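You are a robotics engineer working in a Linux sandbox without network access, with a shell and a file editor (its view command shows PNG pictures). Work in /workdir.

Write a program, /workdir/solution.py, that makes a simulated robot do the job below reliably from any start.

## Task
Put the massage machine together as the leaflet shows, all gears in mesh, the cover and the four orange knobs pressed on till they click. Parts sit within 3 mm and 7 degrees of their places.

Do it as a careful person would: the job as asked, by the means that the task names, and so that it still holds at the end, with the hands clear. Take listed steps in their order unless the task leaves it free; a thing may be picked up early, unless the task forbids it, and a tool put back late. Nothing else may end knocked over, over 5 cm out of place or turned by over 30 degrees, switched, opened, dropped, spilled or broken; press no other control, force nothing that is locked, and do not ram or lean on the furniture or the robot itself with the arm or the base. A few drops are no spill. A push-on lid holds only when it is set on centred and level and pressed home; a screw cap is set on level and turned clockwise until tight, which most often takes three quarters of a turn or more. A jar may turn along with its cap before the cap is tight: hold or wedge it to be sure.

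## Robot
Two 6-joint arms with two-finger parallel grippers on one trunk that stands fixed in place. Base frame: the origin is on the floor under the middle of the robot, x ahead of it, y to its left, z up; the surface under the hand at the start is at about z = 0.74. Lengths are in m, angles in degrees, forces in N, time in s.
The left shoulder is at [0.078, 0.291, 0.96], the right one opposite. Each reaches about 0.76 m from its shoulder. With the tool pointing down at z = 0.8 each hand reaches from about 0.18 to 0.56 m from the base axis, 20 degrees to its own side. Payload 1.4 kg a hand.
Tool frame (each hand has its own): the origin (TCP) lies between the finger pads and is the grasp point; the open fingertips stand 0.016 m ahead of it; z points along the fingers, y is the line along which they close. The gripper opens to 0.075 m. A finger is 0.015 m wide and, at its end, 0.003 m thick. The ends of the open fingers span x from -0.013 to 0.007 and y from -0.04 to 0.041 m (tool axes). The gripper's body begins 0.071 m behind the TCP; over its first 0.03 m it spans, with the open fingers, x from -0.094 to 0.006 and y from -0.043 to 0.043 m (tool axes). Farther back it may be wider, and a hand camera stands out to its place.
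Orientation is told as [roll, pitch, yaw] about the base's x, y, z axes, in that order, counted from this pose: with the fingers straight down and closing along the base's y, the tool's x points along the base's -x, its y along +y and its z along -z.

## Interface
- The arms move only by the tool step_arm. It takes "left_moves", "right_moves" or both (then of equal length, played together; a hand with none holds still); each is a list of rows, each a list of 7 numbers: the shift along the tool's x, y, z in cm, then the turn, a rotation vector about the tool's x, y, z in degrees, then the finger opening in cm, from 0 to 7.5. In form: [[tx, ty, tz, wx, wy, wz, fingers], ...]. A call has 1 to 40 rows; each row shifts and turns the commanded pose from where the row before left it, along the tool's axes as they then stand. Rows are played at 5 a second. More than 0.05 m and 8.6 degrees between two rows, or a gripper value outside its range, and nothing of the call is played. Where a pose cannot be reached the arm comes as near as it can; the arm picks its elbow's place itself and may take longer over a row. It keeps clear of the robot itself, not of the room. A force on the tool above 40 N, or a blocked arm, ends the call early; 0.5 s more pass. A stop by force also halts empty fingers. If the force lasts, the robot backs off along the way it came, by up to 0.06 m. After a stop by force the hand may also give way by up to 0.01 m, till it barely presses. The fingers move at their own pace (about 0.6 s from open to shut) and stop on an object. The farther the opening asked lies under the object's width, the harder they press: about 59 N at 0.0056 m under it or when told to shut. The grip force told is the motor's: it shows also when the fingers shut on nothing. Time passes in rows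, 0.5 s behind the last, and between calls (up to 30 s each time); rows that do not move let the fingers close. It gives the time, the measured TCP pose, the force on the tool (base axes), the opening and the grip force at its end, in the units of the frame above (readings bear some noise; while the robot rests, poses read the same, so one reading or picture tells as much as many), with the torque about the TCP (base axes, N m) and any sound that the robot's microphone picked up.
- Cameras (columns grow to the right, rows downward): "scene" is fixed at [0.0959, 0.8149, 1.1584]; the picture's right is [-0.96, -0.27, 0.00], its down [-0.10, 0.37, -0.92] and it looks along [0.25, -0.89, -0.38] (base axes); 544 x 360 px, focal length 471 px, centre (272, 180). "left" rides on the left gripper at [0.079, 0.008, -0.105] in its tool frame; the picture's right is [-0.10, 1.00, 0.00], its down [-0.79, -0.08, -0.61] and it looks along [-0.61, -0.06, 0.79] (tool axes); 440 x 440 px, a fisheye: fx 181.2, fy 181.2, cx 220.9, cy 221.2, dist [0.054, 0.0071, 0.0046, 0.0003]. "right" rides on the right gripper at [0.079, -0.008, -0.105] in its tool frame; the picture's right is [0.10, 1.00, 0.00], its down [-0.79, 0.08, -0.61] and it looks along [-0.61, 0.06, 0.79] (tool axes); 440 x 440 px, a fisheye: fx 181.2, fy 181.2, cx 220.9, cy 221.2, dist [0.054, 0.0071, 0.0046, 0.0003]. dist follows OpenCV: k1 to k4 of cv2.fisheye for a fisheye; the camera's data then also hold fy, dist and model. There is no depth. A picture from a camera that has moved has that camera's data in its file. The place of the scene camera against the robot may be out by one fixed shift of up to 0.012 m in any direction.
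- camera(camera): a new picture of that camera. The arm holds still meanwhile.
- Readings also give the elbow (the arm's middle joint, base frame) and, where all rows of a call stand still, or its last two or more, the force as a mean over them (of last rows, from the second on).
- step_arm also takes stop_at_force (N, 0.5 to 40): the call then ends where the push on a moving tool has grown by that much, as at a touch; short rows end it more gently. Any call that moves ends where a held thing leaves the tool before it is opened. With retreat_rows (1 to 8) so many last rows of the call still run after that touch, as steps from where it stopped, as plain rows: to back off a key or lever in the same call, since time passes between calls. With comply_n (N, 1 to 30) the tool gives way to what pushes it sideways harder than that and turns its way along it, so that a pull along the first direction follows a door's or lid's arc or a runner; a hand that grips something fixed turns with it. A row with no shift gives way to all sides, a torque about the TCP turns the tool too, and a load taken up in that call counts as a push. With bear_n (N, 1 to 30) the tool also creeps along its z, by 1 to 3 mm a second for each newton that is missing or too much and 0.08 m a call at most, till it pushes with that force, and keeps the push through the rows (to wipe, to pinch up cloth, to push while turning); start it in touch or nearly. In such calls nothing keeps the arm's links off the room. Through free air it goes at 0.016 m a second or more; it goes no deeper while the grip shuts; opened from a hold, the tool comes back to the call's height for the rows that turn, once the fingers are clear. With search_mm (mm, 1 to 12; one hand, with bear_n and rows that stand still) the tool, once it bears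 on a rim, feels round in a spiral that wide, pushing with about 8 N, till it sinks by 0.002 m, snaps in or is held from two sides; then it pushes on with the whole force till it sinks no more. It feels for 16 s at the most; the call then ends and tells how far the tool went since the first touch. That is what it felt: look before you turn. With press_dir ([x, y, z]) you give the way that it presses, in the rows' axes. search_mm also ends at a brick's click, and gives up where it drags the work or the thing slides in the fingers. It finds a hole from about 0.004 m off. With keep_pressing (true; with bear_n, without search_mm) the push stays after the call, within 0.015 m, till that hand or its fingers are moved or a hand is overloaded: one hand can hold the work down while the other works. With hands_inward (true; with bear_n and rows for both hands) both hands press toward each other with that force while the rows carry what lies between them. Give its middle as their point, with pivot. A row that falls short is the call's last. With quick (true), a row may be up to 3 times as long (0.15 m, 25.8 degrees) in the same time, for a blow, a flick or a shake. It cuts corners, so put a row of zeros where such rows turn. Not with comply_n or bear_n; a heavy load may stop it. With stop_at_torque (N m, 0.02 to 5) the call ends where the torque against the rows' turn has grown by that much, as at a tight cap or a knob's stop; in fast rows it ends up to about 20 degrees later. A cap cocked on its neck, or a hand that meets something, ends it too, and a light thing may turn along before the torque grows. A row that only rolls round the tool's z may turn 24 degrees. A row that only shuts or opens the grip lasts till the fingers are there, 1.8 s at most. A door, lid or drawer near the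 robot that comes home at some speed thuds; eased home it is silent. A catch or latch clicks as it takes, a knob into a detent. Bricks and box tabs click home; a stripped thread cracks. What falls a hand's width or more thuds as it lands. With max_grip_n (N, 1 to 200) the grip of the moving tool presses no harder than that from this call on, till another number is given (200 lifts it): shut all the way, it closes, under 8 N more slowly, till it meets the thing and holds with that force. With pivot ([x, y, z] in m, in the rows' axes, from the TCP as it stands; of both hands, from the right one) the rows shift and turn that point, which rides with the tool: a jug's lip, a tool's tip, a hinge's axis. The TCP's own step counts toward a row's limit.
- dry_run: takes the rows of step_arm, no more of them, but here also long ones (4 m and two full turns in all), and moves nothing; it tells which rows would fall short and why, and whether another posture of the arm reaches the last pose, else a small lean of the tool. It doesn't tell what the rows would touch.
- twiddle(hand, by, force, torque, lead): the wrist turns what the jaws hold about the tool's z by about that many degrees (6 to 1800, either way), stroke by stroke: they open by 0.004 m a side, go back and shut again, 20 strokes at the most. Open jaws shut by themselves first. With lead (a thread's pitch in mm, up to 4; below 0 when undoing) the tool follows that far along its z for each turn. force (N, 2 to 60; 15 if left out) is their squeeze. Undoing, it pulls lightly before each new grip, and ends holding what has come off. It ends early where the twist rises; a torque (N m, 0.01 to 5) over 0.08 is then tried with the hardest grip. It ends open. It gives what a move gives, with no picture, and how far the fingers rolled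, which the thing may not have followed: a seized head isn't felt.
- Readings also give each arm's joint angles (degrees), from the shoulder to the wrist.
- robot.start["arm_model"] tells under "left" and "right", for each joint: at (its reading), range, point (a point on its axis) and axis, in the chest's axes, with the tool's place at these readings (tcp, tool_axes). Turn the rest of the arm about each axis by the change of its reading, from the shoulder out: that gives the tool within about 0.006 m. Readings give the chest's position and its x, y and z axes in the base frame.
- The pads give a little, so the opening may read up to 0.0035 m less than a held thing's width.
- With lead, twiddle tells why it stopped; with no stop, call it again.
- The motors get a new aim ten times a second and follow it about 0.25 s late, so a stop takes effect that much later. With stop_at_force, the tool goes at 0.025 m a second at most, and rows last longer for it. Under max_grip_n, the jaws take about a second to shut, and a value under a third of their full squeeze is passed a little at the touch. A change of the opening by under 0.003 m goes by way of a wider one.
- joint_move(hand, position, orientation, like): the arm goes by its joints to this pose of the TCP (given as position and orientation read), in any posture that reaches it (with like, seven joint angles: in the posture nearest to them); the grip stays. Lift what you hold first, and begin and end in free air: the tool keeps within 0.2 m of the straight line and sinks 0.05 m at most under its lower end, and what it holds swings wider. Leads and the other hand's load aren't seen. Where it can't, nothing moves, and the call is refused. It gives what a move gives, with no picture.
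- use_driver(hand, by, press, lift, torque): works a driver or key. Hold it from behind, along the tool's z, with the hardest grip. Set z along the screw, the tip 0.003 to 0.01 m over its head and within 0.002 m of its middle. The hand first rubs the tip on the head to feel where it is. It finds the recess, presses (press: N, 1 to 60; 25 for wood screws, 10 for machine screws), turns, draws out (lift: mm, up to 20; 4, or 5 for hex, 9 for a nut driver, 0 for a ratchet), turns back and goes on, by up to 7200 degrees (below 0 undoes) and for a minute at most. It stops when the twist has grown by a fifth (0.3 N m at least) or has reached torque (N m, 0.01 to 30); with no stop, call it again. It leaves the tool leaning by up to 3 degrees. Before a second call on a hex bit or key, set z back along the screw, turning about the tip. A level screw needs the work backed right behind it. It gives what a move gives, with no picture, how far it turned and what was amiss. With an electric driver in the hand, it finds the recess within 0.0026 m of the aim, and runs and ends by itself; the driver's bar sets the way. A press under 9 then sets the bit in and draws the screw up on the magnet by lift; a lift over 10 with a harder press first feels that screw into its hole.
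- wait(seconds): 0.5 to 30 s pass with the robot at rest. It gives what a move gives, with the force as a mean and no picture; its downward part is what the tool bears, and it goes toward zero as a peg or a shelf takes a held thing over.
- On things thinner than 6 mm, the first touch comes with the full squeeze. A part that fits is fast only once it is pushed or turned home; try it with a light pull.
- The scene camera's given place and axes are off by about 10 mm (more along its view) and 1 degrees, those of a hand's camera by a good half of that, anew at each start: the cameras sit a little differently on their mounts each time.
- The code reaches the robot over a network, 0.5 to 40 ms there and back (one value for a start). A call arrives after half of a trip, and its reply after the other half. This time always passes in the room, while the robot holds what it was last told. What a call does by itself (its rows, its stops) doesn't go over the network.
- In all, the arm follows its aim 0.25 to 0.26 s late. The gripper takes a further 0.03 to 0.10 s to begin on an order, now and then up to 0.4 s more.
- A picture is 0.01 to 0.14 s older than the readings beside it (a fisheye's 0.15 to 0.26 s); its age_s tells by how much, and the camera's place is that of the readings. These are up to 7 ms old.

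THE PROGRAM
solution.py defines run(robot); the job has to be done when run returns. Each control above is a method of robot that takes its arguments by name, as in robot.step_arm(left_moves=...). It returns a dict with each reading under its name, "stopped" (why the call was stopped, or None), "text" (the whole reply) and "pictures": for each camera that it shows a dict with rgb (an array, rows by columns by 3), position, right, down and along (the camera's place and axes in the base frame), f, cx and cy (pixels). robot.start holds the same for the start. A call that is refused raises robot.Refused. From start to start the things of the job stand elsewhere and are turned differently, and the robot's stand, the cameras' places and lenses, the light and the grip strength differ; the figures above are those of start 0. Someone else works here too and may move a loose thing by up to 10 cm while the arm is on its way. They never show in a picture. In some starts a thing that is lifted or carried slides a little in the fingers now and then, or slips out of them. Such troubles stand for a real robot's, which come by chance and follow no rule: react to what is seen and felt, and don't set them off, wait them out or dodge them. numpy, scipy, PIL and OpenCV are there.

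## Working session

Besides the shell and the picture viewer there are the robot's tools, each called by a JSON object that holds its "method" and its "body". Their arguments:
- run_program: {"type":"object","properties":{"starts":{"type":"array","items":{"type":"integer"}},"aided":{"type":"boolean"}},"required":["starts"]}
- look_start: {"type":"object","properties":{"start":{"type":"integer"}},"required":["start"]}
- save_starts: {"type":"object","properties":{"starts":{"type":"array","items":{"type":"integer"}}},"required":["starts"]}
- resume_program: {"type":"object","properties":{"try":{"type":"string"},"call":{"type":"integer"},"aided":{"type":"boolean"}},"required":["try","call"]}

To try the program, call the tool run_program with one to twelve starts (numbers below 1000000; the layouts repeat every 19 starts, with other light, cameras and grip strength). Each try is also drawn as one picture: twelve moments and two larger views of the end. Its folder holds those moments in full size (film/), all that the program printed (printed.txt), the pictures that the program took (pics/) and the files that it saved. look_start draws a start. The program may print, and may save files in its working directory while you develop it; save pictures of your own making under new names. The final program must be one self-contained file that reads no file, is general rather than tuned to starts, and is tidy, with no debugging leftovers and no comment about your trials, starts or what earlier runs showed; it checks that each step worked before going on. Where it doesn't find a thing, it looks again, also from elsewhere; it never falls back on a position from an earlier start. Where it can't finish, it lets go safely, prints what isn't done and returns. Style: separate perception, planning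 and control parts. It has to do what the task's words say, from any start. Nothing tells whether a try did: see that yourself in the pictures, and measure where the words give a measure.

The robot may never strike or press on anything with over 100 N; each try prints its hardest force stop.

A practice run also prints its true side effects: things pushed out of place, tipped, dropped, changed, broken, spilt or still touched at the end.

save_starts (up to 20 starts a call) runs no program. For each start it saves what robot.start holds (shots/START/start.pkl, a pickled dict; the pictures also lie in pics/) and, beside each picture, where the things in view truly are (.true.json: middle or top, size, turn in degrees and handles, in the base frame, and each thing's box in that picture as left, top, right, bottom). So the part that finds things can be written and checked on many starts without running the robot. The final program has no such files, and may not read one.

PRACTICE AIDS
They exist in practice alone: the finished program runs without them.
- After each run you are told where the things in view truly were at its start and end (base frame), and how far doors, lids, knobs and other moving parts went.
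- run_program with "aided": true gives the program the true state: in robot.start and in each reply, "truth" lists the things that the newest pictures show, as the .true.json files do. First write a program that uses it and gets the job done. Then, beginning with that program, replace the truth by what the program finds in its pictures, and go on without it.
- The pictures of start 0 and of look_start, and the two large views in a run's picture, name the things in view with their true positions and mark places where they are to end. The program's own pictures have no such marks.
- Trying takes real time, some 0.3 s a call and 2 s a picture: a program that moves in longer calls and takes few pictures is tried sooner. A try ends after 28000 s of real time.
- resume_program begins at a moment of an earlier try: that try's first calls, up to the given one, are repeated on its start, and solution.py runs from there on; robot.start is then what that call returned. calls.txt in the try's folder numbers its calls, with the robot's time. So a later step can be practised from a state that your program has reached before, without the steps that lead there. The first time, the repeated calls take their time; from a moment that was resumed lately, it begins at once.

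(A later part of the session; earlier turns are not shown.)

```bash
cd /workdir; cat src/45_scene.py
```

```text
# ----------------------------------------------------------------------------
# Perception: what is known of the scene, and what a picture adds to it
# ----------------------------------------------------------------------------
HOUSING_SHAPE = housing_shape()
HOUSING_BOX = Prism(oblong(110, 75, 14.5, (2, 2)), 0, 50)
HOUSING = Kind("housing", 0, Solid(HOUSING_BOX), period=360 * DEG, spot=None, level=50, shrink=0, usual=1)
TABLE_LOW, TABLE_HIGH = np.array([140, -560]), np.array([790, 560])
FIRM = (0.4, 0.3, 0.2, 0.004, 0.02, 0.01)  # how far a held part gives at the fingertips ...
TIPPED = (4, 0.5, 0.2, 0.012, 0.07, 0.015)  # ... and how far once it has tipped


class Part:
    """`place` is in the base frame while the part is loose, the tool's while held, the housing's once mounted."""

    def __init__(self, kind, place):
        self.kind, self.place = kind, place
        self.sure = True  # whether it has been seen where it was expected since it was gripped
        self.votes = np.zeros(6)  # of a drive gear: for the tooth that its square shaft points to
        self.origin = place  # where it last stood on the table

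    @property
    def astray(self):
        """Whether a loose part lies on or in some other thing."""
        return self.place[2, 3] > TABLE + 5 or tilt_of(self.place) > 4 * DEG

    def hulls(self, frame=np.eye(4)):
        return [apply(frame @ self.place, hull) for hull in self.kind.solid.hulls()]

    def weigh_turn(self, picture, fit):
        """Settles how a drive gear's shaft is turned, by all pictures of it so far."""
        if self.kind is DRIVE:
            self.votes = self.votes + square_votes(picture, fit.seen)
            tooth = self.votes.argmax()
            self.place, self.votes = self.place @ pose(rot_z(tooth * 15 * DEG)), np.roll(self.votes, -tooth)


def along_pads(tool, distance):
    """A level shift in the direction that the shut fingers leave free."""
    return pose(at=distance * np.cross(tool[:3, 1], (0, 0, 1)))


def guises(kind):
    """A motor may also lie on its side."""
    return (MOTOR, FALLEN) if kind in (MOTOR, FALLEN) else (kind,)


def parts_in_view(pictures, kind, low, high, count):
    """The parts of this kind between two corners of the table."""
    parts = [Part(guise, place) for guise in guises(kind) for place in find_parts(pictures, guise, low, high, count)]
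    if len(parts) > count:
        parts.sort(key=lambda part: 0.15 * (part.kind is FALLEN) - part.kind.agreement(pictures, part.place))
    return parts[:count]


class Scene:
    def __init__(self):
        self.calibration = Calibration()
        self.machine_found = False
        self.leaflet = self.platform = None
        self.loose, self.mounted = [], []
        self.footing = []  # spots known to be on the table
        self.dropped = self.drop_site = None  # the part that a hand lost last, and the spot over which it did

    @property
    def housing(self):
        return self.calibration.housing

    @property
    def cover(self):
        return next((part for part in self.mounted if part.kind is COVER), None)

    def machine_shape(self):
        drives, discs = ([part.place for part in self.mounted if part.kind is kind] for kind in (DRIVE, DISC))
        return closed_shape(drives, discs) if self.cover else HOUSING_SHAPE

    def machine_height(self):
        return max([HOUSING_BOX.high] + [part.place[2, 3] + part.kind.solid.height for part in self.mounted])

    def mounted_hulls(self, kinds=KINDS):
        return [hull for part in self.mounted if part.kind in kinds for hull in part.hulls(self.housing)]

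    def foreseen(self, seats, kept):
        """The scene as it will be when these seats are filled, with loose parts of one kind kept."""
        future, kinds = copy.copy(self), {seat.kind for seat in seats} - {kept}
        future.mounted = self.mounted + [Part(seat.kind, seat.drawn) for seat in seats]
        future.loose = [part for part in self.loose if part.kind not in kinds]
        return future

    def with_machine_at(self, place):
        future = copy.copy(self)
        future.calibration = copy.deepcopy(self.calibration)
        future.calibration.set_housing(place)
        return future

    def can_slide(self, place):
        """Whether the machine meets nothing on its way along the table to this place."""
        things = [hull for part in self.loose for hull in part.hulls()]
        things = np.vstack(things + [leaflet_points(self.leaflet, np.linspace(-230, 230, 47), -15)])
        spots = [apply(inv(between(self.housing, place, share)), things)[:, :2] for share in (0.4, 0.7, 1)]
        return not (np.abs(spots) < HOUSING_BOX.outline.max(0) + 5).all(-1).any()

    def track_machine(self, picture, arm):
        """Fits the machine near where it is expected, and learns from it where the hand truly is.

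        Returns whether enough of it was seen to be sure of its place.
        """
        seen, doubt = self.calibration.expect(arm.hand, arm.q, arm.play)
        if not self.machine_found or picture.steepness(self.housing[:3, 3]) < 0.45:
            return False
        clear = picture.without(self.mounted_hulls([KNOB] if self.cover else KINDS))
        fit = fit_edges(clear, seen, self.machine_shape(), 4 * doubt, WIDEST)
        moved = self.calibration.is_news(arm.hand, arm.q, arm.play, fit)
        sure = fit.both_ways(35 if moved else 18) > 0.37 and fit.share(least=90 if moved else 60) > 0.45
        if sure and moved:
            self.calibration.loosen_housing((5, 5, 0.03))
        if sure or (fit.share(least=50) > 0.55 and not moved):
            self.calibration.learn(arm.hand, arm.q, arm.play, fit)
        return sure

    def search_machine(self, picture, arm):
        """Seeks the machine all over the picture."""
        guesses = [box @ pose(rot_z(turn)) for box in boxes_on_table(picture, 51, 10) for turn in (0, np.pi)]
        if self.mounted:
            guesses = [g for g in guesses if np.cos(yaw_of(g) - yaw_of(self.housing)) > 0]
        spread = (30, 30, 3, 0.01, 0.01, 0.1) if self.mounted else (30, 30, 30, 0.1, 0.1, 0.1)
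        fits = [fit_edges(picture, inv(picture.pose) @ g, self.machine_shape(), spread, WIDEST) for g in guesses]
        fits = [f for f in fits if f.share(least=200) > 0.5 and f.both_ways(45) > 0.37
                and (self.mounted or f.share(RIDGE, VALLEY) > 0.35)]
        if not fits:
            return False
        fit = max(fits, key=lambda f: f.share(least=200) + f.share(RIDGE, VALLEY))
        if not self.machine_found or self.calibration.is_news(arm.hand, arm.q, arm.play, fit):
            self.calibration.set_housing(picture.pose @ fit.seen)
        self.calibration.learn(arm.hand, arm.q, arm.play, fit)
        self.machine_found = True
        return True

    def machine_hulls(self):
        return [apply(self.housing, np.vstack([HOUSING_BOX.at(0), HOUSING_BOX.at(54)]))] + self.mounted_hulls()

    def table_only(self, picture):
        """The picture without the machine, the leaflet and the platform."""
        face = leaflet_points(self.leaflet, np.linspace(-215, 215, 12), np.linspace(3, 310, 8)[:, None])
        return picture.without([face.reshape(-1, 3)] + self.machine_hulls()).without_platform(self.platform)

    def view_of(self, picture, place):
        """The picture without what may stand in front of a loose part at this place."""
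        part, eye = apply(inv(self.housing), [place[:3, 3], picture.pose[:3, 3]])[:, :2]
        size, picture = HOUSING_BOX.outline.max(0), picture.without_platform(self.platform)
        if (np.abs(part) < size).all():
            return self.past_walls(picture, place)
        in_front = (np.minimum(np.abs(part), eye * np.sign(part)) > size).any()
        return picture.without([] if in_front else self.machine_hulls())

    def past_walls(self, picture, place):
        """The picture without those walls of the housing that may hide a part at this place in it."""
        x, y, z = np.abs(apply(inv(self.housing), place[:3, 3]))
        low, high = (apply(self.housing, HOUSING_BOX.at(level)) for level in (0, HOUSING_BOX.high))
        near = facing((low, np.roll(low, -1, 0) - low), picture.pose[:3, 3]) > 0
        panels = np.stack([low, high, np.roll(high, -1, 0), np.roll(low, -1, 0)], 1)
        return picture.without(panels[near] if x < 105 and y < 70 and z < 42 else [])

    def missing(self, kind):
        return kind.count - sum(part.kind.name == kind.name for part in self.mounted + self.loose)

    def seek_dropped(self, pictures):
        """Finds the parts like the dropped one near where it fell, also on and in other things."""
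        finds, clear = [], [picture.without_platform(self.platform) for picture in pictures]
        for kind in guises(self.dropped.kind):
            for place in stray_places(clear, kind, self.drop_site, self.housing):
                views = kind.best_views([self.view_of(picture, place) for picture in pictures], place)
                part = Part(kind, kind.seek_askew(views[:4], place))
                finds.append((kind.agreement(views[:8], part.place), part))
        known = [self.housing @ part.place for part in self.mounted if part.kind is self.dropped.kind]
        for agreement, part in sorted(finds, key=lambda find: -find[0]):
            is_new = all(np.linalg.norm((part.place - place)[:3, 3]) > 12 for place in known)
            if agreement > 0.8 and is_new and self.missing(part.kind):
                part.place, part.origin = part.place if part.astray else upright(part.place), self.dropped.origin
                known.append(part.place)
                self.loose.append(part)

    def take_stock(self, pictures):
        """Finds all loose parts anew."""
        if self.leaflet is None:
            self.leaflet, self.platform = find_leaflet(pictures), find_platform(pictures)
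        self.loose = []
        if self.dropped and self.missing(self.dropped.kind):
            self.seek_dropped(pictures)
        table = [self.table_only(picture) for picture in pictures]
        rest = [picture.without([hull for part in self.loose for hull in part.hulls()]) for picture in table]
        for kind in KINDS:
            if self.missing(kind):
                self.loose += parts_in_view(rest, kind, TABLE_LOW, TABLE_HIGH, self.missing(kind))
        for part, picture in itertools.product([part for part in self.loose if part.kind is DRIVE], table):
            fit = DRIVE.fit(picture, part.place, (3, 3, 1, 0.006, 0.006, 0.03))
            if fit.share(least=100) > 0.5 and np.linalg.norm(fit.seen[:3, 3]) < 300:
                part.weigh_turn(picture, fit)
        for part in self.loose:
            if not part.astray and part.kind.agreement(table, part.place) > 0.7:
                self.footing += list(np.vstack(part.hulls())[:, :2])

    def see_loose(self, picture, part, turn_known):
        """Fits a loose part where it is expected. Returns whether it is there."""
        picture, kind = self.view_of(picture, part.place), part.kind
        place = part.place if part.astray else upright(part.place)
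        if turn_known:
            fits = [kind.fit(picture, place @ shift(*at), (4, 4, 1, 0.006, 0.006, 0.05))
                    for at in ((0, 0), *circle(5, count=4))]
            fit = max(fits, key=kind.match)
        else:
            fit = kind.seek(picture, place)
        if kind.match(fit) < 0.67:
            return False
        moved = change(place, fit.place)
        teeth = round(moved[5] / (15 * DEG)) if kind is DRIVE else 0
        place = (fit.place if part.astray else upright(fit.place)) @ pose(rot_z(-teeth * 15 * DEG))
        fit = kind.fit(picture, place, (6, 6, 1.3, 0.004, 0.004, 0.05), 0.012)
        part.place = fit.place if part.astray else upright(fit.place) @ shift(z=fit.place[2, 3] - TABLE)
        part.votes = part.votes * (np.linalg.norm(moved[:2]) < 10)
        part.weigh_turn(picture, fit)
        return True

    def hides(self, picture, part):
        """Whether the platform or the machine covers much of a loose part."""
        pixels = picture.pixels(np.vstack(part.hulls()))
        return self.view_of(picture, part.place).shows(pixels).sum() < 0.6 * picture.shows(pixels).sum()

    def seek_loose(self, picture, part):
        """Seeks a part that is no longer in its place round about it."""
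        at = part.place[:2, 3]
        others = [other.place[:2, 3] for other in self.loose if other is not part]
        for found in parts_in_view([self.table_only(picture)], part.kind, at - 130, at + 130, part.kind.count):
            if all(np.linalg.norm(found.place[:2, 3] - other) > 25 for other in others):
                part.kind, part.place, part.votes = found.kind, found.place, found.votes
                return True
        return False

    def see_gripped(self, picture, arm):
        """Finds how a part that has not been lifted yet lies in the shut fingers."""
        part = arm.load
        part.place[1, 3] -= apply(part.place, (0, 0, part.kind.level))[1]
        places = [along_pads(arm.tool, by) @ arm.tool @ part.place for by in (0, -4, 4)]
        fits = [part.kind.fit(picture, place, (2, 2, 0.7, 0.01, 0.01, 0.1), 0.02) for place in places]
        fit = max(fits, key=lambda f: f.share(least=25) + 0.1 * (f is fits[0]))
        seen = fit.share(least=25) > 0.35 and not self.hides(picture, Part(part.kind, fit.place))
        part.sure = seen and fit is fits[0]
        if seen:
            part.place = inv(arm.tool) @ fit.place
            part.weigh_turn(picture, fit)
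        return seen

    def see_held(self, picture, arm):
        """Follows a part that may have slid down or tipped in the fingers. Returns whether it was seen."""
        part, tips = arm.load, arm.tool @ shift(z=14)
        picture = self.past_walls(picture, arm.tool @ part.place)
        place, sliding = arm.tool @ part.place, (0, 0, 3, 0, 0, 0) if part.sure else (2, 2, 3, 0, 0, 0.1)

        def fit(move, spread, size_doubt, passes):
            doubt = doubt_at(inv(place) @ tips, spread) + covariance(sliding)
            return part.kind.fit(picture, move @ place, doubt, size_doubt, passes)

        fits = [fit(shift(z=-slid), FIRM, 0.04 if part.sure else 0.015, NARROW) for slid in (0, 5, 10)]
        if part.kind is COVER and fits[0].share() < 0.62:
            fits += [fit(tips @ pose(rot_y(tipped * DEG)) @ inv(tips) @ shift(z=-slid), TIPPED, 0.01, WIDEST)
                     for slid in (0, 7, 13) for tipped in range(-32, 33, 8)]
        elif not part.sure:
            fits += [fit(along_pads(arm.tool, by), FIRM, 0.015, NARROW) for by in (-4, 4)]
        best = max(fits, key=lambda f: f.share(least=25) + (0.05 if part.kind is COVER else 0.2) * (f is fits[0]))
        seen = best.share(least=25) > (0.46 if part.kind is COVER else 0.35)
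        if seen:
            part.place, part.sure = inv(arm.tool) @ best.place, part.sure or best is fits[0]
        return seen

    def see_in_seat(self, picture, kind, goal):
        """Place in the housing of a part that stands at or straight over its goal, or None."""
        picture = self.past_walls(picture, self.housing @ goal)
        fits = [kind.fit(picture, self.housing @ shift(z=z) @ goal, (0.6, 0.6, 3, 0.01, 0.01, 0.08))
                for z in (0, 5, 10)]
        fit = max(fits, key=lambda f: f.share(least=25))
        return inv(self.housing) @ fit.place if fit.share(least=25) > 0.3 else None

    def see_disc_turn(self, picture, disc):
        """Finds anew, by its pins and its knobs, how a mounted disc is turned."""
        knobs = [part for part in self.mounted
                 if part.kind is KNOB and np.linalg.norm((part.place - disc.place)[:2, 3]) < DISC.solid.radius]
        shape = disc_shape(DISC.solid, KNOB.solid, [apply(inv(disc.place), knob.place[:3, 3]) for knob in knobs])
        seen = inv(picture.pose) @ self.housing @ disc.place
        fits = [fit_edges(picture, seen @ pose(rot_z(turn * DEG)), shape, (0.7, 0.7, 0.7, 0.015, 0.015, 0.08), NARROW)
                for turn in (0, -8, 8, -16, 16)]
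        fit = max(fits, key=lambda f: f.share(LIGHT, RED, least=100) + 0.02 * (f is fits[0]))
        if fit.share(LIGHT, RED, least=100) > 0.1:
            turn = disc.place @ pose(rot_z(yaw_of(inv(seen) @ fit.seen))) @ inv(disc.place)
            for part in knobs + [disc]:
                part.place = turn @ part.place
```

```bash
cd /workdir; cat src/60_control.py src/64_hands.py
```

```text
# ----------------------------------------------------------------------------
# Control: moving the soft arms to true poses
# ----------------------------------------------------------------------------
LAGS = np.radians([[0.22, 1.1, 0.4, 0.55, 0.45, 0.38],  # how far each joint stops short, turning back ...
                   [0.22, 0.75, 0.35, 0.55, 0.45, 0.38]])  # ... and turning on
CREEP_LAGS = np.radians([0, 1.0, 0.55, -0.55, 0, 0])  # the same while the hand sinks slowly
KICKED = (0, 3, 4, 5)  # the joints that answer well to a short kick
KICK_DEAD = np.radians([0.45, 0, 0, 0.3, 0.55, 0.25])  # a kick moves a joint only beyond this ...
KICK_GAIN = np.array([0.37, 1, 1, 0.42, 0.5, 0.45])  # ... and then by this share
KICK_SCATTER = 0.08 * DEG
STRETCHED = -25 * DEG  # beyond this angle of the elbow the arm takes longer to come to rest


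class Trouble(Exception):
    """A step did not go as planned."""


class Lost(Trouble):
    """A thing is not where it was."""


class Unreached(Lost):
    """No hand can get at a thing."""


class Slipped(Lost):
    """A held thing has left the fingers."""


def best_turns(error, slope):
    """The turns of up to three kicked joints that leave the least error, counting their own scatter."""
    least, best = error @ error, np.zeros(6)
    for joints in itertools.chain(*[itertools.combinations(KICKED, count) for count in (1, 2, 3)]):
        used = np.isin(range(6), joints)
        turns = -np.linalg.lstsq(slope * used, error, rcond=None)[0] * used
        scatter = slope * used * (KICK_SCATTER + 0.2 * np.abs(turns))
        left = np.sum((error + slope @ turns) ** 2) + np.sum(scatter ** 2)
        if left < least:
            least, best = left, turns
    return best


class Arm:
    def __init__(self, rig, hand):
        self.rig, self.hand, self.calibration = rig, hand, rig.calibration
        self.aim = self.reading()
        self.q, self.play = inverse(hand, self.aim), np.zeros(6)
        self.asked_opening, self.load, self.lags = 75.0, None, LAGS.copy()
        first = Picture(rig.reply["pictures"][hand])
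        self.calibration.mounts[hand] = find_mount(first, hand, self.opening)[0]
        first.hide([apply(inv(self.calibration.mount(hand)), o) for o in gripper_outlines(self.opening)])
        self.gains, self.told_mounts = first.table_gains(), []

    def _value(self, name):
        return self.rig.reply[f"{self.hand}_{name}"]

    def reading(self):
        turn = Rotation.from_euler("xyz", self._value("orientation"), degrees=True).as_matrix()
        return pose(turn @ DOWN, np.array(self._value("position")) * 1000)

    @property
    def opening(self):
        return self._value("grip_width") * 1000

    @property
    def tool(self):
        return self.calibration.tool(self.hand, self.q, self.play)

    @property
    def aimed(self):
        return inverse(self.hand, self.aim)

    def update(self, reading):
        q = inverse(self.hand, reading)
        if q is None:
            return
        way = np.linalg.norm(change(forward(self.hand, self.q), reading) * (1, 1, 1, 150, 150, 150))
        if way > 0.6:
            self.calibration.travelled(self.hand, way)
            self.play = np.clip(self.play + (q - self.q) / SLACK, -1, 1)
        self.q = q

    def picture(self):
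        picture = Picture(self.rig.call("camera", camera=self.hand)["pictures"][self.hand], self.gains)
        self.told_mounts.append(change(nominal_mount(self.hand), inv(self.reading()) @ picture.told))
        self.update(picture.told @ inv(nominal_mount(self.hand) @ nudge(np.mean(self.told_mounts, 0))))
        picture.pose = self.calibration.camera(self.hand, self.q, self.play)
        picture.hide([apply(inv(self.calibration.mount(self.hand)), o) for o in gripper_outlines(self.opening)])
        return picture

    def joints(self, tool):
        q = self.calibration.joints(self.hand, tool)
        if joint_room(q) < 0:
            raise Trouble(f"the {self.hand} hand cannot reach there")
        return q

    def rows(self, path):
        tools = [self.aim] + [forward(self.hand, q) for q in path]
        steps = [change(a, b) for a, b in itertools.pairwise(tools)]
        return [[*(s[:3] / 10).tolist(), *np.degrees(s[3:]).tolist(), self.asked_opening / 10] for s in steps]

    def step(self, path, **options):
        """Plays joint poses, one a row, and gives the reply."""
        reply = self.rig.call("step_arm", **{f"{self.hand}_moves": self.rows(path)}, **options)
        self.aim = forward(self.hand, path[-1])
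        if reply["stopped"] or "out of reach" in reply["text"] or "bear_n" in options:
            self.anchor()
        if "left the tool" in (reply["stopped"] or ""):
            raise Slipped(f"a part slipped out of the {self.hand} hand")
        return reply

    def run(self, path, **options):
        for first in range(0, len(path), 40):
            reply = self.step(path[first:first + 40], **options)
            if reply["stopped"] or "out of reach" in reply["text"]:
                raise Trouble(f"the {self.hand} hand was stopped: {reply['stopped'] or 'out of reach'}")

    def anchor(self):
        """Sets the command to where the arm stands."""
        self.aim = self.reading()
        self.rig.call("joint_move", hand=self.hand, position=self._value("position"),
                      orientation=self._value("orientation"), like=self._value("joint angles"))

    def spaced(self, stations, step):
        """Rows along straight lines in joint space, easing out slowly enough for the soft arm not to swing."""
        stations = [self.aimed] + list(stations)
        dense = np.vstack([np.linspace(a, b, 8, endpoint=False) for a, b in itertools.pairwise(stations)]
                          + [stations[-1]])
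        tools = [forward(self.hand, q) for q in dense]
        moves = np.array([change(a, b) for a, b in itertools.pairwise(tools)])
        needs = (np.linalg.norm(moves[:, :3], axis=1) / step, np.linalg.norm(moves[:, 3:], axis=1) / (7.5 * DEG),
                 np.abs(np.diff(dense, axis=0))[:, :3].max(1) / (5 * DEG))
        rows = np.r_[0, np.cumsum(np.max(needs, 0) + 1e-9)]
        for count in itertools.count(1):
            pace = np.minimum(np.minimum(0.5 * np.arange(1, count + 1), 0.25 * np.arange(count, 0, -1)), 1)
            if pace.sum() >= rows[-1]:
                marks = np.cumsum(pace) / pace.sum() * rows[-1]
                return list(np.stack([np.interp(marks, rows, column) for column in dense.T], 1))

    def move(self, *tools, step=40.0):
        """Goes through these poses, aiming beyond each by the joints' lag, and learns that lag anew."""
        stations, last, play, joints = [], self.q, self.play, np.arange(6)
        for tool in tools:
            q = self.joints(tool)
            play = np.clip(play + (q + SLACK * play - last) / (0.5 * SLACK), -1, 1)
            leg, last = q + SLACK * play - last, q + SLACK * play
            stations.append(last + np.tanh(leg / (0.2 * DEG)) * self.lags[(leg > 0) * 1, joints])
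        path, before = self.spaced(stations, step), self.q
        self.run(path + path[-1:] * (3 if last[2] < STRETCHED else 1))
        swung = ((self.q - before) * np.sign(leg) > 0.6 * DEG) & (np.abs(leg) > 0.2 * DEG)
        used = (leg[swung] > 0) * 1, joints[swung]
        lags = np.clip((self.aimed - self.q) * np.sign(leg), 0, 2 * LAGS[0])[swung]
        self.lags[used] += 0.6 * (lags - self.lags[used])

    def straight(self, tool, step=20.0):
        start = self.tool
        count = 1 + int(np.linalg.norm(change(start, tool)[:3]) / 15)
        self.move(*[between(start, tool, (k + 1) / count) for k in range(count)], step=step)

    def trim(self, tool, tolerance, rounds=3):
        """Kicks the joints that help most, till the fingertips or the load's foot lie within the tolerance."""
        level = pose(at=(tool @ (self.load.place if self.load else shift(z=16)))[:3, 3])

        def miss(q):
            there = self.calibration.tool(self.hand, q, self.play) @ inv(tool) @ level
            return change(level, there) * (1, 1, 0, 20, 20, 30)

        for _ in range(rounds):
            error = miss(self.q)
            wanted = best_turns(error, np.array([miss(self.q + 1e-4 * axis) - error for axis in np.eye(6)]).T / 1e-4)
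            if error @ error < tolerance ** 2 or not wanted.any():
                return
            way = np.sign(wanted)
            wanted = np.clip(wanted + SLACK * (way - self.play) * np.abs(way), -1.2 * DEG, 1.2 * DEG)
            rest = np.where(way == 0, self.aimed, self.q + wanted)
            kick = np.where(way == 0, rest, self.q + wanted / KICK_GAIN + way * KICK_DEAD)
            self.run([kick, rest, np.where(np.arange(6) == 3, wanted + self.aimed, rest)])

    def drag(self, tool):
        """Draws a held thing along the table, aiming the farther ahead the more the soft arm stays behind."""
        aim = tool
        for _ in range(4):
            stopped = self.step(self.spaced([self.joints(aim)], 8)[:40])["stopped"]
            behind = (tool - self.tool)[:2, 3]
            if stopped or np.linalg.norm(behind) < 7:
                return
            aim = shift(*0.8 * behind) @ aim

    def grip(self, opening, **options):
        self.asked_opening = float(np.clip(opening, 0, 75))
        self.run([self.aimed] * 2, **options)

    def bear(self, force, rows=8, shifts=()):
        """Presses straight down with a force, meanwhile shifting the tool's pose in the base frame."""
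        start = self.calibration.tool(self.hand, self.q)
        down = change(forward(self.hand, self.q), forward(self.hand, self.joints(shift(z=-5) @ start)))[:3]
        path = [self.joints(move @ start) + CREEP_LAGS for move in shifts] or [self.q + CREEP_LAGS]
        self.step(path + path[-1:] * (rows - len(path)), bear_n=force, press_dir=unit(down).tolist())

    def can_pass(self, tools):
        """Asks the robot whether the arm gets through these poses without meeting itself."""
        stations = [self.aimed] + [self.calibration.joints(self.hand, tool) for tool in tools]
        if min(joint_room(q) for q in stations) < 0:
            return False
        path = [q for a, b in itertools.pairwise(stations) for q in np.linspace(a, b, 4)[1:]]
        reply = self.rig.call("dry_run", **{f"{self.hand}_moves": self.rows(path)})
        return "would fall short" not in reply["text"]


class Rig:
    """The robot with its latest readings."""

    def __init__(self, robot, calibration):
        self.robot, self.reply, self.calibration = robot, robot.start, calibration
        self.clicks = 0
        self.arms = {hand: Arm(self, hand) for hand in SIDE}

    def call(self, name, **arguments):
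        try:
            reply = getattr(self.robot, name)(**arguments)
        except self.robot.Refused as refusal:
            raise Trouble(f"{name} was refused: {refusal}") from refusal
        self.clicks += any(sound in str(reply.get("heard")) for sound in ("snap", "click"))
        if "left_position" in reply:
            self.reply = reply
            for arm in self.arms.values():
                arm.update(arm.reading())
        return reply
# ----------------------------------------------------------------------------
# Control: looking round, and picking up and setting down parts
# ----------------------------------------------------------------------------
SURVEY = ((40, 50, 930, 20, 0), (-20, 170, 890, -25, 0), (60, 330, 900, -20, 15), (130, 170, 890, 15, 25),
          (110, 0, 880, 35, 20), (10, -40, 860, -30, 5))  # ahead of and beside the machine, height, yaw, lean
OUTSKIRTS = ((-60, 230, 860, 0, 0), (0, 430, 860, 0, 5), (140, 330, 860, 0, 25), (270, 430, 900, 0, 45),
             (350, 270, 900, 0, 50), (350, 80, 900, 0, 50))  # the same for a closer look at the table's margins
SCATTER = (30, 30, 15, 15, 8)  # how far a repeated survey strays from these


class Hands:
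    """Both hands at work in the scene, one at a time; the other waits at its side."""

    def __init__(self, robot, scene, planner):
        self.scene, self.planner = scene, planner
        self.rig = Rig(robot, scene.calibration)
        self.arms, self.parked = self.rig.arms, set()
        self.random, self.scatter = np.random.default_rng(0), 0

    def look(self, arm, search=False):
        """Takes a picture and learns from the machine in it. Gives the picture and whether the machine was seen."""
        picture = arm.picture()
        clear = picture.without(arm.load.hulls(arm.tool)) if arm.load else picture
        seen = self.scene.track_machine(clear, arm) or (search and self.scene.search_machine(clear, arm))
        picture.pose = self.scene.calibration.camera(arm.hand, arm.q, arm.play)
        return picture, seen

    def go(self, arm, target):
        arm.move(*(self.planner.route(arm, target) if self.scene.leaflet is not None else [target]))

    def park(self, arm):
        if arm.hand not in self.parked:
            self.go(arm, tool_pose((270, 420 * SIDE[arm.hand], 950)))
            self.parked.add(arm.hand)

    def make_way(self, arm):
        for other in self.arms.values():
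            if other is not arm:
                self.park(other)

    def travel(self, arm, target):
        self.make_way(arm)
        self.parked.discard(arm.hand)
        self.go(arm, target)

    def rise(self, arm, height):
        arm.straight(self.planner.within_reach(arm.hand, shift(z=height) @ arm.tool))

    def survey(self, earlier, pattern):
        """Looks at the whole table with both hands and takes stock. Gives the views, with the earlier ones."""
        scene, views = self.scene, list(earlier)
        for arm in self.arms.values():
            views.append((self.look(arm, search=True)[0], arm.hand, arm.q, arm.play))
        for hand, arm in self.arms.items():
            arm.asked_opening = 75
            for ahead, beside, z, yaw, lean in pattern + self.random.uniform(-1, 1, (6, 5)) * self.scatter:
                at = scene.housing[:3, 3] + (ahead, SIDE[hand] * beside, z - TABLE)
                azimuth = np.arctan2(*(at - shoulder_of(hand))[1::-1])
                view = tool_pose(at, azimuth + SIDE[hand] * yaw * DEG, lean * DEG)
                self.travel(arm, self.planner.in_free_air(hand, view))
                views.append((self.look(arm, search=True)[0], hand, arm.q, arm.play))
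        self.scatter = SCATTER
        if not scene.machine_found:
            raise Lost("the housing was not found")
        for picture, *posture in views:
            picture.pose = scene.calibration.camera(*posture)
        scene.take_stock([view[0] for view in views])
        return views

    def inspect(self, plan):
        """Looks at a part from close by. Returns whether it still lies as it did when the plan was made."""
        arm, part, before = self.arms[plan.hand], plan.part, plan.part.place
        arm.asked_opening = plan.grip.wide
        self.travel(arm, self.planner.viewpoint(plan))
        picture, _ = self.look(arm)
        if self.scene.see_loose(picture, part, False):
            moved = change(before, part.place)
            turned = 0 if part.kind in (KNOB, MOTOR, IDLER) else wrap(moved[5], part.kind.period)
            return np.linalg.norm(moved[:2]) < 12 and abs(turned) < 0.15
        if not self.scene.seek_loose(picture, part):
            raise Lost(f"the {part.kind.name} is no longer in its place")
        return False

    def seize(self, plan):
        """Brings the poised hand down and shuts it on the part."""
        arm, name = self.arms[plan.hand], plan.part.kind.name
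        arm.trim(plan.grasp(POISE), 2)
        for _ in range(3):
            arm.straight(plan.grasp())
            too_high = (arm.tool - plan.grasp())[2, 3]
            if too_high < 2.5:
                break
        if too_high > 8:
            raise Trouble(f"the hand is held up over the {name}")
        arm.trim(plan.grasp(), 2.5)
        arm.grip(0)
        if not plan.grip.fits(arm.opening):
            raise Trouble(f"the {name} was not gripped")

    def pick(self, plan):
        arm, part, scene = self.arms[plan.hand], plan.part, self.scene
        if np.linalg.norm((arm.tool - plan.grasp())[:2, 3]) > 12:
            arm.straight(shift(z=(arm.tool - plan.grasp())[2, 3]) @ plan.grasp())
        arm.straight(plan.grasp(POISE))
        picture, _ = self.look(arm)
        if not (scene.see_loose(picture, part, True) or scene.hides(picture, part)):
            raise Trouble(f"the {part.kind.name} is not between the fingers")
        self.seize(plan)
        scene.loose.remove(part)
        part.origin = part.origin if part.astray else upright(part.place)
        part.place, arm.load = inv(arm.tool) @ part.place @ pose(rot_z(plan.grip.skew)), part
        scene.see_gripped(self.look(arm)[0], arm)
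        plan.hold = part.place
        self.rise(arm, 30)
        if not plan.grip.fits(arm.opening):
            raise Slipped(f"the {part.kind.name} slipped out of the fingers")

    def let_go(self, plan):
        """Opens the hand and lifts it off the part."""
        arm, part = self.arms[plan.hand], plan.part
        arm.load, part.place = None, arm.tool @ part.place
        above = shift(z=part.kind.solid.height - plan.grip.tip + 16) @ arm.tool
        for _ in range(3):
            with contextlib.suppress(Slipped):
                arm.grip(self.planner.release_opening(arm, plan.grip))
                arm.straight(self.planner.within_reach(arm.hand, above))
                return

    def set_down(self, plan, stops):
        """Sets the held part on the table; one that has tipped too far to be levelled rights itself there."""
        arm, part = self.arms[plan.hand], plan.part
        stop = stops[self.planner.best_turn(plan, plan.hold, stops) or 0]

        def gap(tool):
            return apply(tool @ part.place, part.kind.solid.base)[:, 2].min() - TABLE

        def low_over(height):
            holds = [between(part.place, plan.hold, share) for share in (0, 0.5, 1)]
            tool = max((stop @ inv(hold) for hold in holds), key=lambda t: min(self.planner.room(arm.hand, t), DEG))
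            return shift(z=height - gap(tool)) @ tool

        self.travel(arm, low_over(30))
        self.scene.see_held(self.look(arm)[0], arm)
        arm.straight(low_over(5))
        arm.bear(3 if tilt_of(arm.tool @ part.place) < 4 * DEG else 8)
        if stops is plan.stops and part.kind is not FALLEN and gap(arm.tool) > 5:
            raise Lost(f"something lies where the {part.kind.name} was to be set down")
        self.let_go(plan)
        if part.kind is FALLEN and tilt_of(part.place) > 45 * DEG:
            part.kind, part.place = MOTOR, part.place @ FALLEN.solid.foot
        part.place = upright(part.place)
        self.scene.loose.append(part)

    def slide(self, plan):
        """Takes hold of the machine and slides it along the table."""
        arm, machine = self.arms[plan.hand], plan.part
        arm.asked_opening = plan.grip.wide
        self.travel(arm, self.planner.within_reach(arm.hand, plan.grasp(45)))
        if not self.look(arm)[1] or np.linalg.norm((self.scene.housing - machine.place)[:2, 3]) > 8:
            raise Lost("the machine is not seen in its place")
        machine.place = self.scene.housing
        try:
            arm.straight(plan.grasp(POISE))
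            self.seize(plan)
            hold = inv(arm.tool) @ machine.place
            arm.drag(plan.stops[0] @ inv(hold))
            self.scene.calibration.set_housing(arm.tool @ hold, (6, 6, 0.05))
        finally:
            arm.anchor()
            arm.grip(plan.grip.wide)
            self.rise(arm, 45)
        if not self.look(arm, search=True)[1]:
            raise Lost("the machine was not seen")

    def give_up(self, plan):
        """Puts a part that is still held back where it was, and lifts the hand."""
        arm = self.arms[plan.hand]
        if arm.load and plan.grip.fits(arm.opening):
            self.rise(arm, 30)
            self.set_down(plan, alike(plan.part.kind, plan.part.origin))
        else:
            arm.load, self.scene.dropped, self.scene.drop_site = None, plan.part, arm.tool[:2, 3]
            arm.grip(plan.grip.wide)
            self.rise(arm, 45)
```

```bash
cd /workdir; cat src/67_insertion.py src/70_job.py; cat dev/x26.py; cat dev/slidestat.py
```

```text
# ----------------------------------------------------------------------------
# Control: putting a held part into its seat
# ----------------------------------------------------------------------------
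LOOKOUTS = ((0, 0, 0), (55, 0, 35), (30, 90, 45), (30, -90, 45), (0, 0, 70))  # ahead of and beside a seat, higher
TRIES = (0, 0, 2, -2, 3.5, -3.5)  # offsets along the line of sight, where a picture tells least


class Insertion:
    def __init__(self, hands, plan):
        self.hands, self.scene, self.planner = hands, hands.scene, hands.planner
        self.plan, self.part, self.kind = plan, plan.part, plan.part.kind
        self.arm, self.clicks = hands.arms[plan.hand], hands.rig.clicks
        self.turn = 0  # which of the turns that look alike the part goes in with
        self.leeway = 1.3 if self.kind is KNOB else 2.2  # a part that is felt to stand higher may have missed its seat

    @property
    def goal(self):
        return alike(self.kind, self.plan.seat.goal())[self.turn]

    @property
    def clicked(self):
        return self.hands.rig.clicks > self.clicks

    def held(self):
        """The held part's place in the housing."""
        return inv(self.scene.housing) @ self.arm.tool @ self.part.place

    def offset(self):
        return (self.held() - self.goal)[:3, 3]

    def tool_over(self, height, aside=(0, 0)):
        return self.scene.housing @ shift(*aside, height) @ self.goal @ inv(self.part.place)

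    def look(self, search=False):
        """Looks at the machine and at the held part. Returns whether each was seen."""
        picture, seen = self.hands.look(self.arm, search)
        held = self.scene.see_held(picture, self.arm)
        if self.kind is KNOB and seen:
            self.scene.see_disc_turn(picture.without(self.part.hulls(self.arm.tool)), self.plan.seat.mate.part)
        return seen, held

    def hover(self, ahead=0, beside=0, higher=0):
        """Brings the held part over its seat, or near it."""
        goals = [self.scene.housing @ goal for goal in alike(self.kind, self.plan.seat.goal())]
        self.turn = self.planner.best_turn(self.plan, self.part.place, goals)
        if self.turn is None:
            raise Trouble(f"the {self.kind.name} cannot be put in as it is held")
        tool = self.tool_over(max(self.scene.machine_height() + 10 - self.goal[2, 3], DEPTH[self.kind] + 20))
        tool = pose(at=rot_z(yaw_of(tool)) @ (-ahead, beside, higher)) @ tool
        self.hands.travel(self.arm, self.planner.within_reach(self.arm.hand, tool))

    def carry(self):
        """Brings the held part over its seat, with a look at the machine on the way."""
        for lookout in LOOKOUTS[self.kind is COVER:]:
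            self.hover(*lookout)
            if self.look(search=True)[0]:
                if np.linalg.norm(self.offset()[:2]) > 10:
                    self.hover()
                return
        raise Lost("the machine was not seen")

    def line_up(self, height, aside=(0, 0)):
        """Brings the held part level and straight over its goal."""
        for _ in range(3):
            self.arm.straight(self.tool_over(height, aside))
            if not self.look()[1] and self.kind is COVER:
                raise Trouble("the cover is not seen in the fingers")
            miss = change(shift(*aside, height) @ self.goal, self.held())
            if np.linalg.norm(miss[:2]) < 7 and np.linalg.norm(miss[3:]) < (3 if self.kind is COVER else 7) * DEG:
                self.arm.trim(self.tool_over(height, aside), 0.7)
                return
        raise Trouble(f"the {self.kind.name} does not come over its seat")

    def wiggle(self, force):
        """Presses while the held part is led round a small circle and turned to and fro."""
        foot = pose(at=(self.arm.tool @ self.part.place)[:3, 3])
        radius, turn = (2.5 if self.kind is KNOB else 4), {IDLER: 6, DRIVE: 4, DISC: 5}.get(self.kind, 1.5) * DEG
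        moves = [flat(radius * np.cos(a), radius * np.sin(a), turn * np.sin(a / 2), 0)
                 for a in np.linspace(0, 4 * np.pi, 15)]
        self.arm.bear(force, 20, [foot @ move @ inv(foot) for move in moves + [np.eye(4)]])

    def seen_in_seat(self):
        """The part's place against its goal in a new picture, or None."""
        place = self.scene.see_in_seat(self.hands.look(self.arm)[0], self.kind, self.goal)
        return None if place is None else inv(self.goal) @ place

    def is_down(self):
        """Whether the held part has gone all the way down, by what is felt and seen."""
        seen, felt = self.seen_in_seat(), self.offset()[2]
        if seen is None:
            return felt < self.leeway
        return seen[2, 3] < 4 and felt < (self.leeway if self.kind is KNOB else 6)

    def lower(self):
        """Lowers the held part into its seat."""
        depth, drift = DEPTH[self.kind], np.zeros(2)
        if self.kind is COVER:
            self.line_up(31)
        for attempt, distance in enumerate(TRIES):
            if attempt or self.offset()[2] > depth + 26:
                self.arm.straight(self.tool_over(depth + 18))
            if attempt and self.kind is KNOB:
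                self.look()
            aside = distance * unit((inv(self.scene.housing) @ self.arm.tool)[:2, 0])
            self.line_up(depth + 5, aside + drift)
            self.arm.bear(6)
            touch = self.offset()
            if touch[2] > self.leeway and not self.clicked:
                self.wiggle(6)
            for force in (14, 28):
                if self.kind is COVER and not self.clicked and self.offset()[2] < depth - 2:
                    self.arm.bear(force, 12)
            if self.clicked or (self.kind is not COVER and self.is_down()):
                return
            drift = np.clip(drift - 0.6 * (touch[:2] - aside), -2.5, 2.5)
            self.hands.rise(self.arm, depth + 4 - self.offset()[2])
        raise Trouble(f"the {self.kind.name} does not go in")

    def press(self, force):
        """Presses on the released part with the shut fingertips, so that it can follow its seat."""
        arm = self.arm
        arm.grip(0)
        top = apply(self.scene.housing @ self.goal, (0, 0, self.kind.solid.height + (5 if self.kind is KNOB else 14)))
        tip = (np.clip(-40 * arm.tool[2, 0], -4, 4), 0, 16)
        over = pose(arm.tool[:3, :3], top - arm.tool[:3, :3] @ tip)
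        arm.straight(over)
        arm.trim(over, 1.5)
        arm.bear(force, 12)
        self.hands.rise(arm, 20)

    def is_home(self):
        """Whether the released part has clicked or, if it has no catch, has stayed down. Notes how it is turned."""
        if self.kind in (COVER, KNOB):
            return self.clicked
        seen = self.seen_in_seat()
        if seen is not None:
            self.part.place = self.goal @ pose(rot_z(yaw_of(seen)))
        return seen is None or seen[2, 3] < 4.5

    def release(self):
        """Lets go of the part in its seat, and presses it home if it needs that."""
        seat = self.plan.seat
        self.part.place, seat.part = self.goal, self.part
        self.scene.mounted.append(self.part)
        seat.done = self.is_home()
        for force in (10, 18, 28):
            if not seat.done:
                with contextlib.suppress(Trouble):
                    self.press(force)
                seat.done = self.is_home()
        if not seat.done and self.seen_in_seat() is None:
            self.scene.mounted.remove(self.part)
            seat.part = None
            raise Lost(f"the {self.kind.name} has left its seat")

    def run(self):
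        self.carry()
        try:
            self.lower()
            self.hands.let_go(self.plan)
        except Slipped:
            self.hands.let_go(self.plan)
            if self.seen_in_seat() is None:
                raise
        self.release()
# ----------------------------------------------------------------------------
# The job: look round, then fetch, put in and check one part after the other
# ----------------------------------------------------------------------------
SETBACKS, SURVEYS = 8, 9  # so many may come in one step of the leaflet


class Job:
    def __init__(self, robot):
        self.scene = Scene()
        self.planner = Planner(self.scene)
        self.hands = Hands(robot, self.scene, self.planner)
        self.steps = leaflet_steps()
        self.plan, self.failed, self.surveys = None, [], 0
        self.home = None  # where the machine stood before it was first slid aside

    def find_all(self):
        """Looks round, and again from elsewhere while a part is missing that no stray one may be hiding."""
        views = []
        for pattern in (SURVEY, OUTSKIRTS, SURVEY):
            self.surveys += 1
            views = self.hands.survey(views, pattern)
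            if not any(map(self.scene.missing, KINDS)) or any(part.astray for part in self.scene.loose):
                break

    def choose(self, plans, kind):
        """The best of the plans that the robot finds clear of its own body."""
        def cost(plan):
            return plan.cost + 0.3 * (plan.hand in self.hands.parked) + 2 * sum(map(plan.is_like, self.failed))

        for plan in sorted(plans, key=cost):
            arm = self.hands.arms[plan.hand]
            self.hands.make_way(arm)
            if arm.can_pass(self.planner.outline(plan)):
                return plan
        raise Unreached(f"no {kind.name} was found within reach")

    def fetch(self, kind, make_plans):
        """Takes a part to its seat, or to a stop on its way there."""
        for _ in range(4):
            plan = self.choose(make_plans(), kind)
            if self.hands.inspect(plan):
                break
        else:
            raise Trouble(f"the {kind.name} does not keep its place")
        self.plan = plan
        self.hands.pick(plan)
        if plan.stops:
            self.hands.set_down(plan, plan.stops)
        else:
            Insertion(self.hands, plan).run()
        self.plan = None

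    def parts_for(self, seat):
        """The parts that may fill a seat. One that has gone astray comes first, as it may lie in the way."""
        parts = [part for part in self.scene.loose if part.kind.name == seat.kind.name]
        return [part for part in parts if part.astray] or parts

    def plans_for(self, seat):
        return [plan for part in self.parts_for(seat) for plan in self.planner.ranked(part, seat)[:40]]

    def make_room(self, seat):
        """Slides the machine aside for a part that it hems in."""
        parts = self.parts_for(seat)
        if parts and self.home is None:
            self.home = self.scene.housing
        self.hands.slide(self.choose(parts and self.planner.making_room(parts, seat, self.home), seat.kind))

    def fill(self, seat):
        """Brings a part to the seat, by way of some stops on the table if it needs them."""
        for _ in range(6):
            try:
                if seat.part is None:
                    self.fetch(seat.kind, functools.partial(self.plans_for, seat))
            except Unreached:
                self.make_room(seat)
        if seat.part is None:
            raise Trouble(f"the {seat.kind.name} gets no nearer to its seat")

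    def clear_the_way(self):
        """Moves those discs and knobs to freer spots that the finished machine would put out of reach."""
        for index in (-2, -1):
            seat = self.steps[index][0]
            ahead = [other for step in self.steps[:len(self.steps) + index + 1] for other in step
                     if other is not seat and other.part is None]
            later = Planner(self.scene.foreseen(ahead, seat.kind))
            for part in [part for part in self.scene.loose if part.kind is seat.kind]:
                if not later.can_take(part):
                    with contextlib.suppress(Unreached):
                        self.fetch(seat.kind, functools.partial(self.planner.via_table, part, seat, later))

    def free_hand(self):
        """Gives up the plan that a setback has interrupted."""
        if self.plan is not None:
            self.hands.give_up(self.plan)
            self.failed.append(self.plan)
            self.plan = None

    def do_step(self, seats):
        """Fills the seats of one step of the leaflet, and starts anew after a setback."""
        lost, self.surveys = not self.scene.machine_found, 0
        for setback in itertools.count():
            try:
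                self.free_hand()
                if lost:
                    self.find_all()
                    lost = False
                if seats[0].kind in (DRIVE, COVER) and setback < 5:
                    self.clear_the_way()
                for seat in np.roll(seats, -setback):
                    self.fill(seat)
                break
            except Trouble as trouble:
                if setback == SETBACKS or self.surveys >= SURVEYS:
                    raise
                print(f"Trying again, because {trouble}.")
                lost = lost or isinstance(trouble, Lost) or setback % 3 == 2
        if not all(seat.done for seat in seats):
            raise Trouble(f"a {seats[0].kind.name} cannot be pressed home")

    def withdraw(self):
        """Lets go of what is still held, and takes both hands away."""
        for action in (self.free_hand, *[functools.partial(self.hands.park, arm) for arm in self.hands.arms.values()]):
            try:
                action()
            except Trouble as trouble:
                print(f"Could not withdraw fully, because {trouble}.")

    def left_to_do(self):
        return [seat.kind.name for seats in self.steps for seat in seats if not seat.done]


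def run(robot):
    job = Job(robot)
    try:
        for seats in job.steps:
            job.do_step(seats)
    except Trouble as trouble:
        print(f"Stopped, because {trouble}. Not in place: {', '.join(job.left_to_do())}.")
    finally:
        job.withdraw()
SURVEYS=4
_fill=Job.fill
def fill(self,seat):
    n=len(self.scene.mounted)
    forced=abs(self.hands.rig.robot.start['left_position'][0]-0.3638)>1e-4
    done=self.__dict__.setdefault('forced',set())
    if forced and n in (0,6,12) and n not in done and seat.part is None:
        done.add(n)
        if self.home is None: self.home=self.scene.housing
        old=Planner.ease;here=self.scene.housing;rng=np.random.default_rng(int(here[0,3]*10))
        Planner.ease=lambda p,parts,s:(lambda d:0 if d<25 or d>45 or not 330<p.scene.housing[0,3]<500 else 1+rng.random())(np.linalg.norm((p.scene.housing-here)[:2,3]))
        try: plans=self.planner.making_room([],seat,self.home)
        finally: Planner.ease=old
        if plans: self.hands.slide(self.choose(plans,seat.kind))
        else: print('no forced slide')
    _fill(self,seat)
Job.fill=fill
import sys,re;sys.path.insert(0,'/workdir/dev')
from shw import *
def one(d):
    run,s=int(d.split('/')[-1][:3]),int(d.split('start')[1]);L,N=loadrun(run,s);out=[]
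    txt=open(d+'/dev.txt').read()
    for m in re.finditer(r'#(\d+) look(?:\(no machine\))? est \[([^\]]*)\] true \[([^\]]*)\].*\n(?:  votes.*\n)?  #\1 held',txt):
        c=int(m[1]);dz=float(m[3].split()[2])-float(m[2].split()[2])
        n=[n for n in N if n['call']==c][0];k=KN[n['load'][0]];p=picn(L,n)
        sc=Scene();h=n['housing'];sc.calibration.state[72:]=h[0,3],h[1,3],yaw_of(h)
        here=n['tool']@n['load'][1];p=sc.past_walls(p,here);r=[]
        for slid in (0,5,10):
            f=k.fit(p,shift(z=-slid)@here,doubt_at(inv(n['load'][1])@shift(z=14),FIRM)+covariance((0,0,3,0,0,0)))
            r.append((f.share(least=25),f.count,(f.place-here)[2,3]))
        out.append((run,s,c,k.name,dz,np.array(r)))
    return out
if __name__=='__main__':
    from multiprocessing import Pool
    D=sorted(g for r in sys.argv[1:] for g in glob.glob(f'/workdir/runs/{int(r):03d}_start*'))
    with Pool(2) as pool: R=sum(pool.map(one,D,1),[])
    pickle.dump(R,open('/workdir/tmp/slides.pkl','wb'))
    print(len(R))
    for run,s,c,k,dz,r in R:
        other=[x for x in r[1:] if abs(x[2]-r[0,2])>2.5]
        o=max(other,key=lambda x:x[0]) if other else (0,0,0)
        if abs(dz)>3 or o[0]>r[0,0]-0.03 or abs(r[0,2])>2.5: print(run,s,c,k,'true %.1f'%dz,'| stay %.2f n%d %.1f'%tuple(r[0]),'| other %.2f n%d %.1f'%tuple(o))
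```

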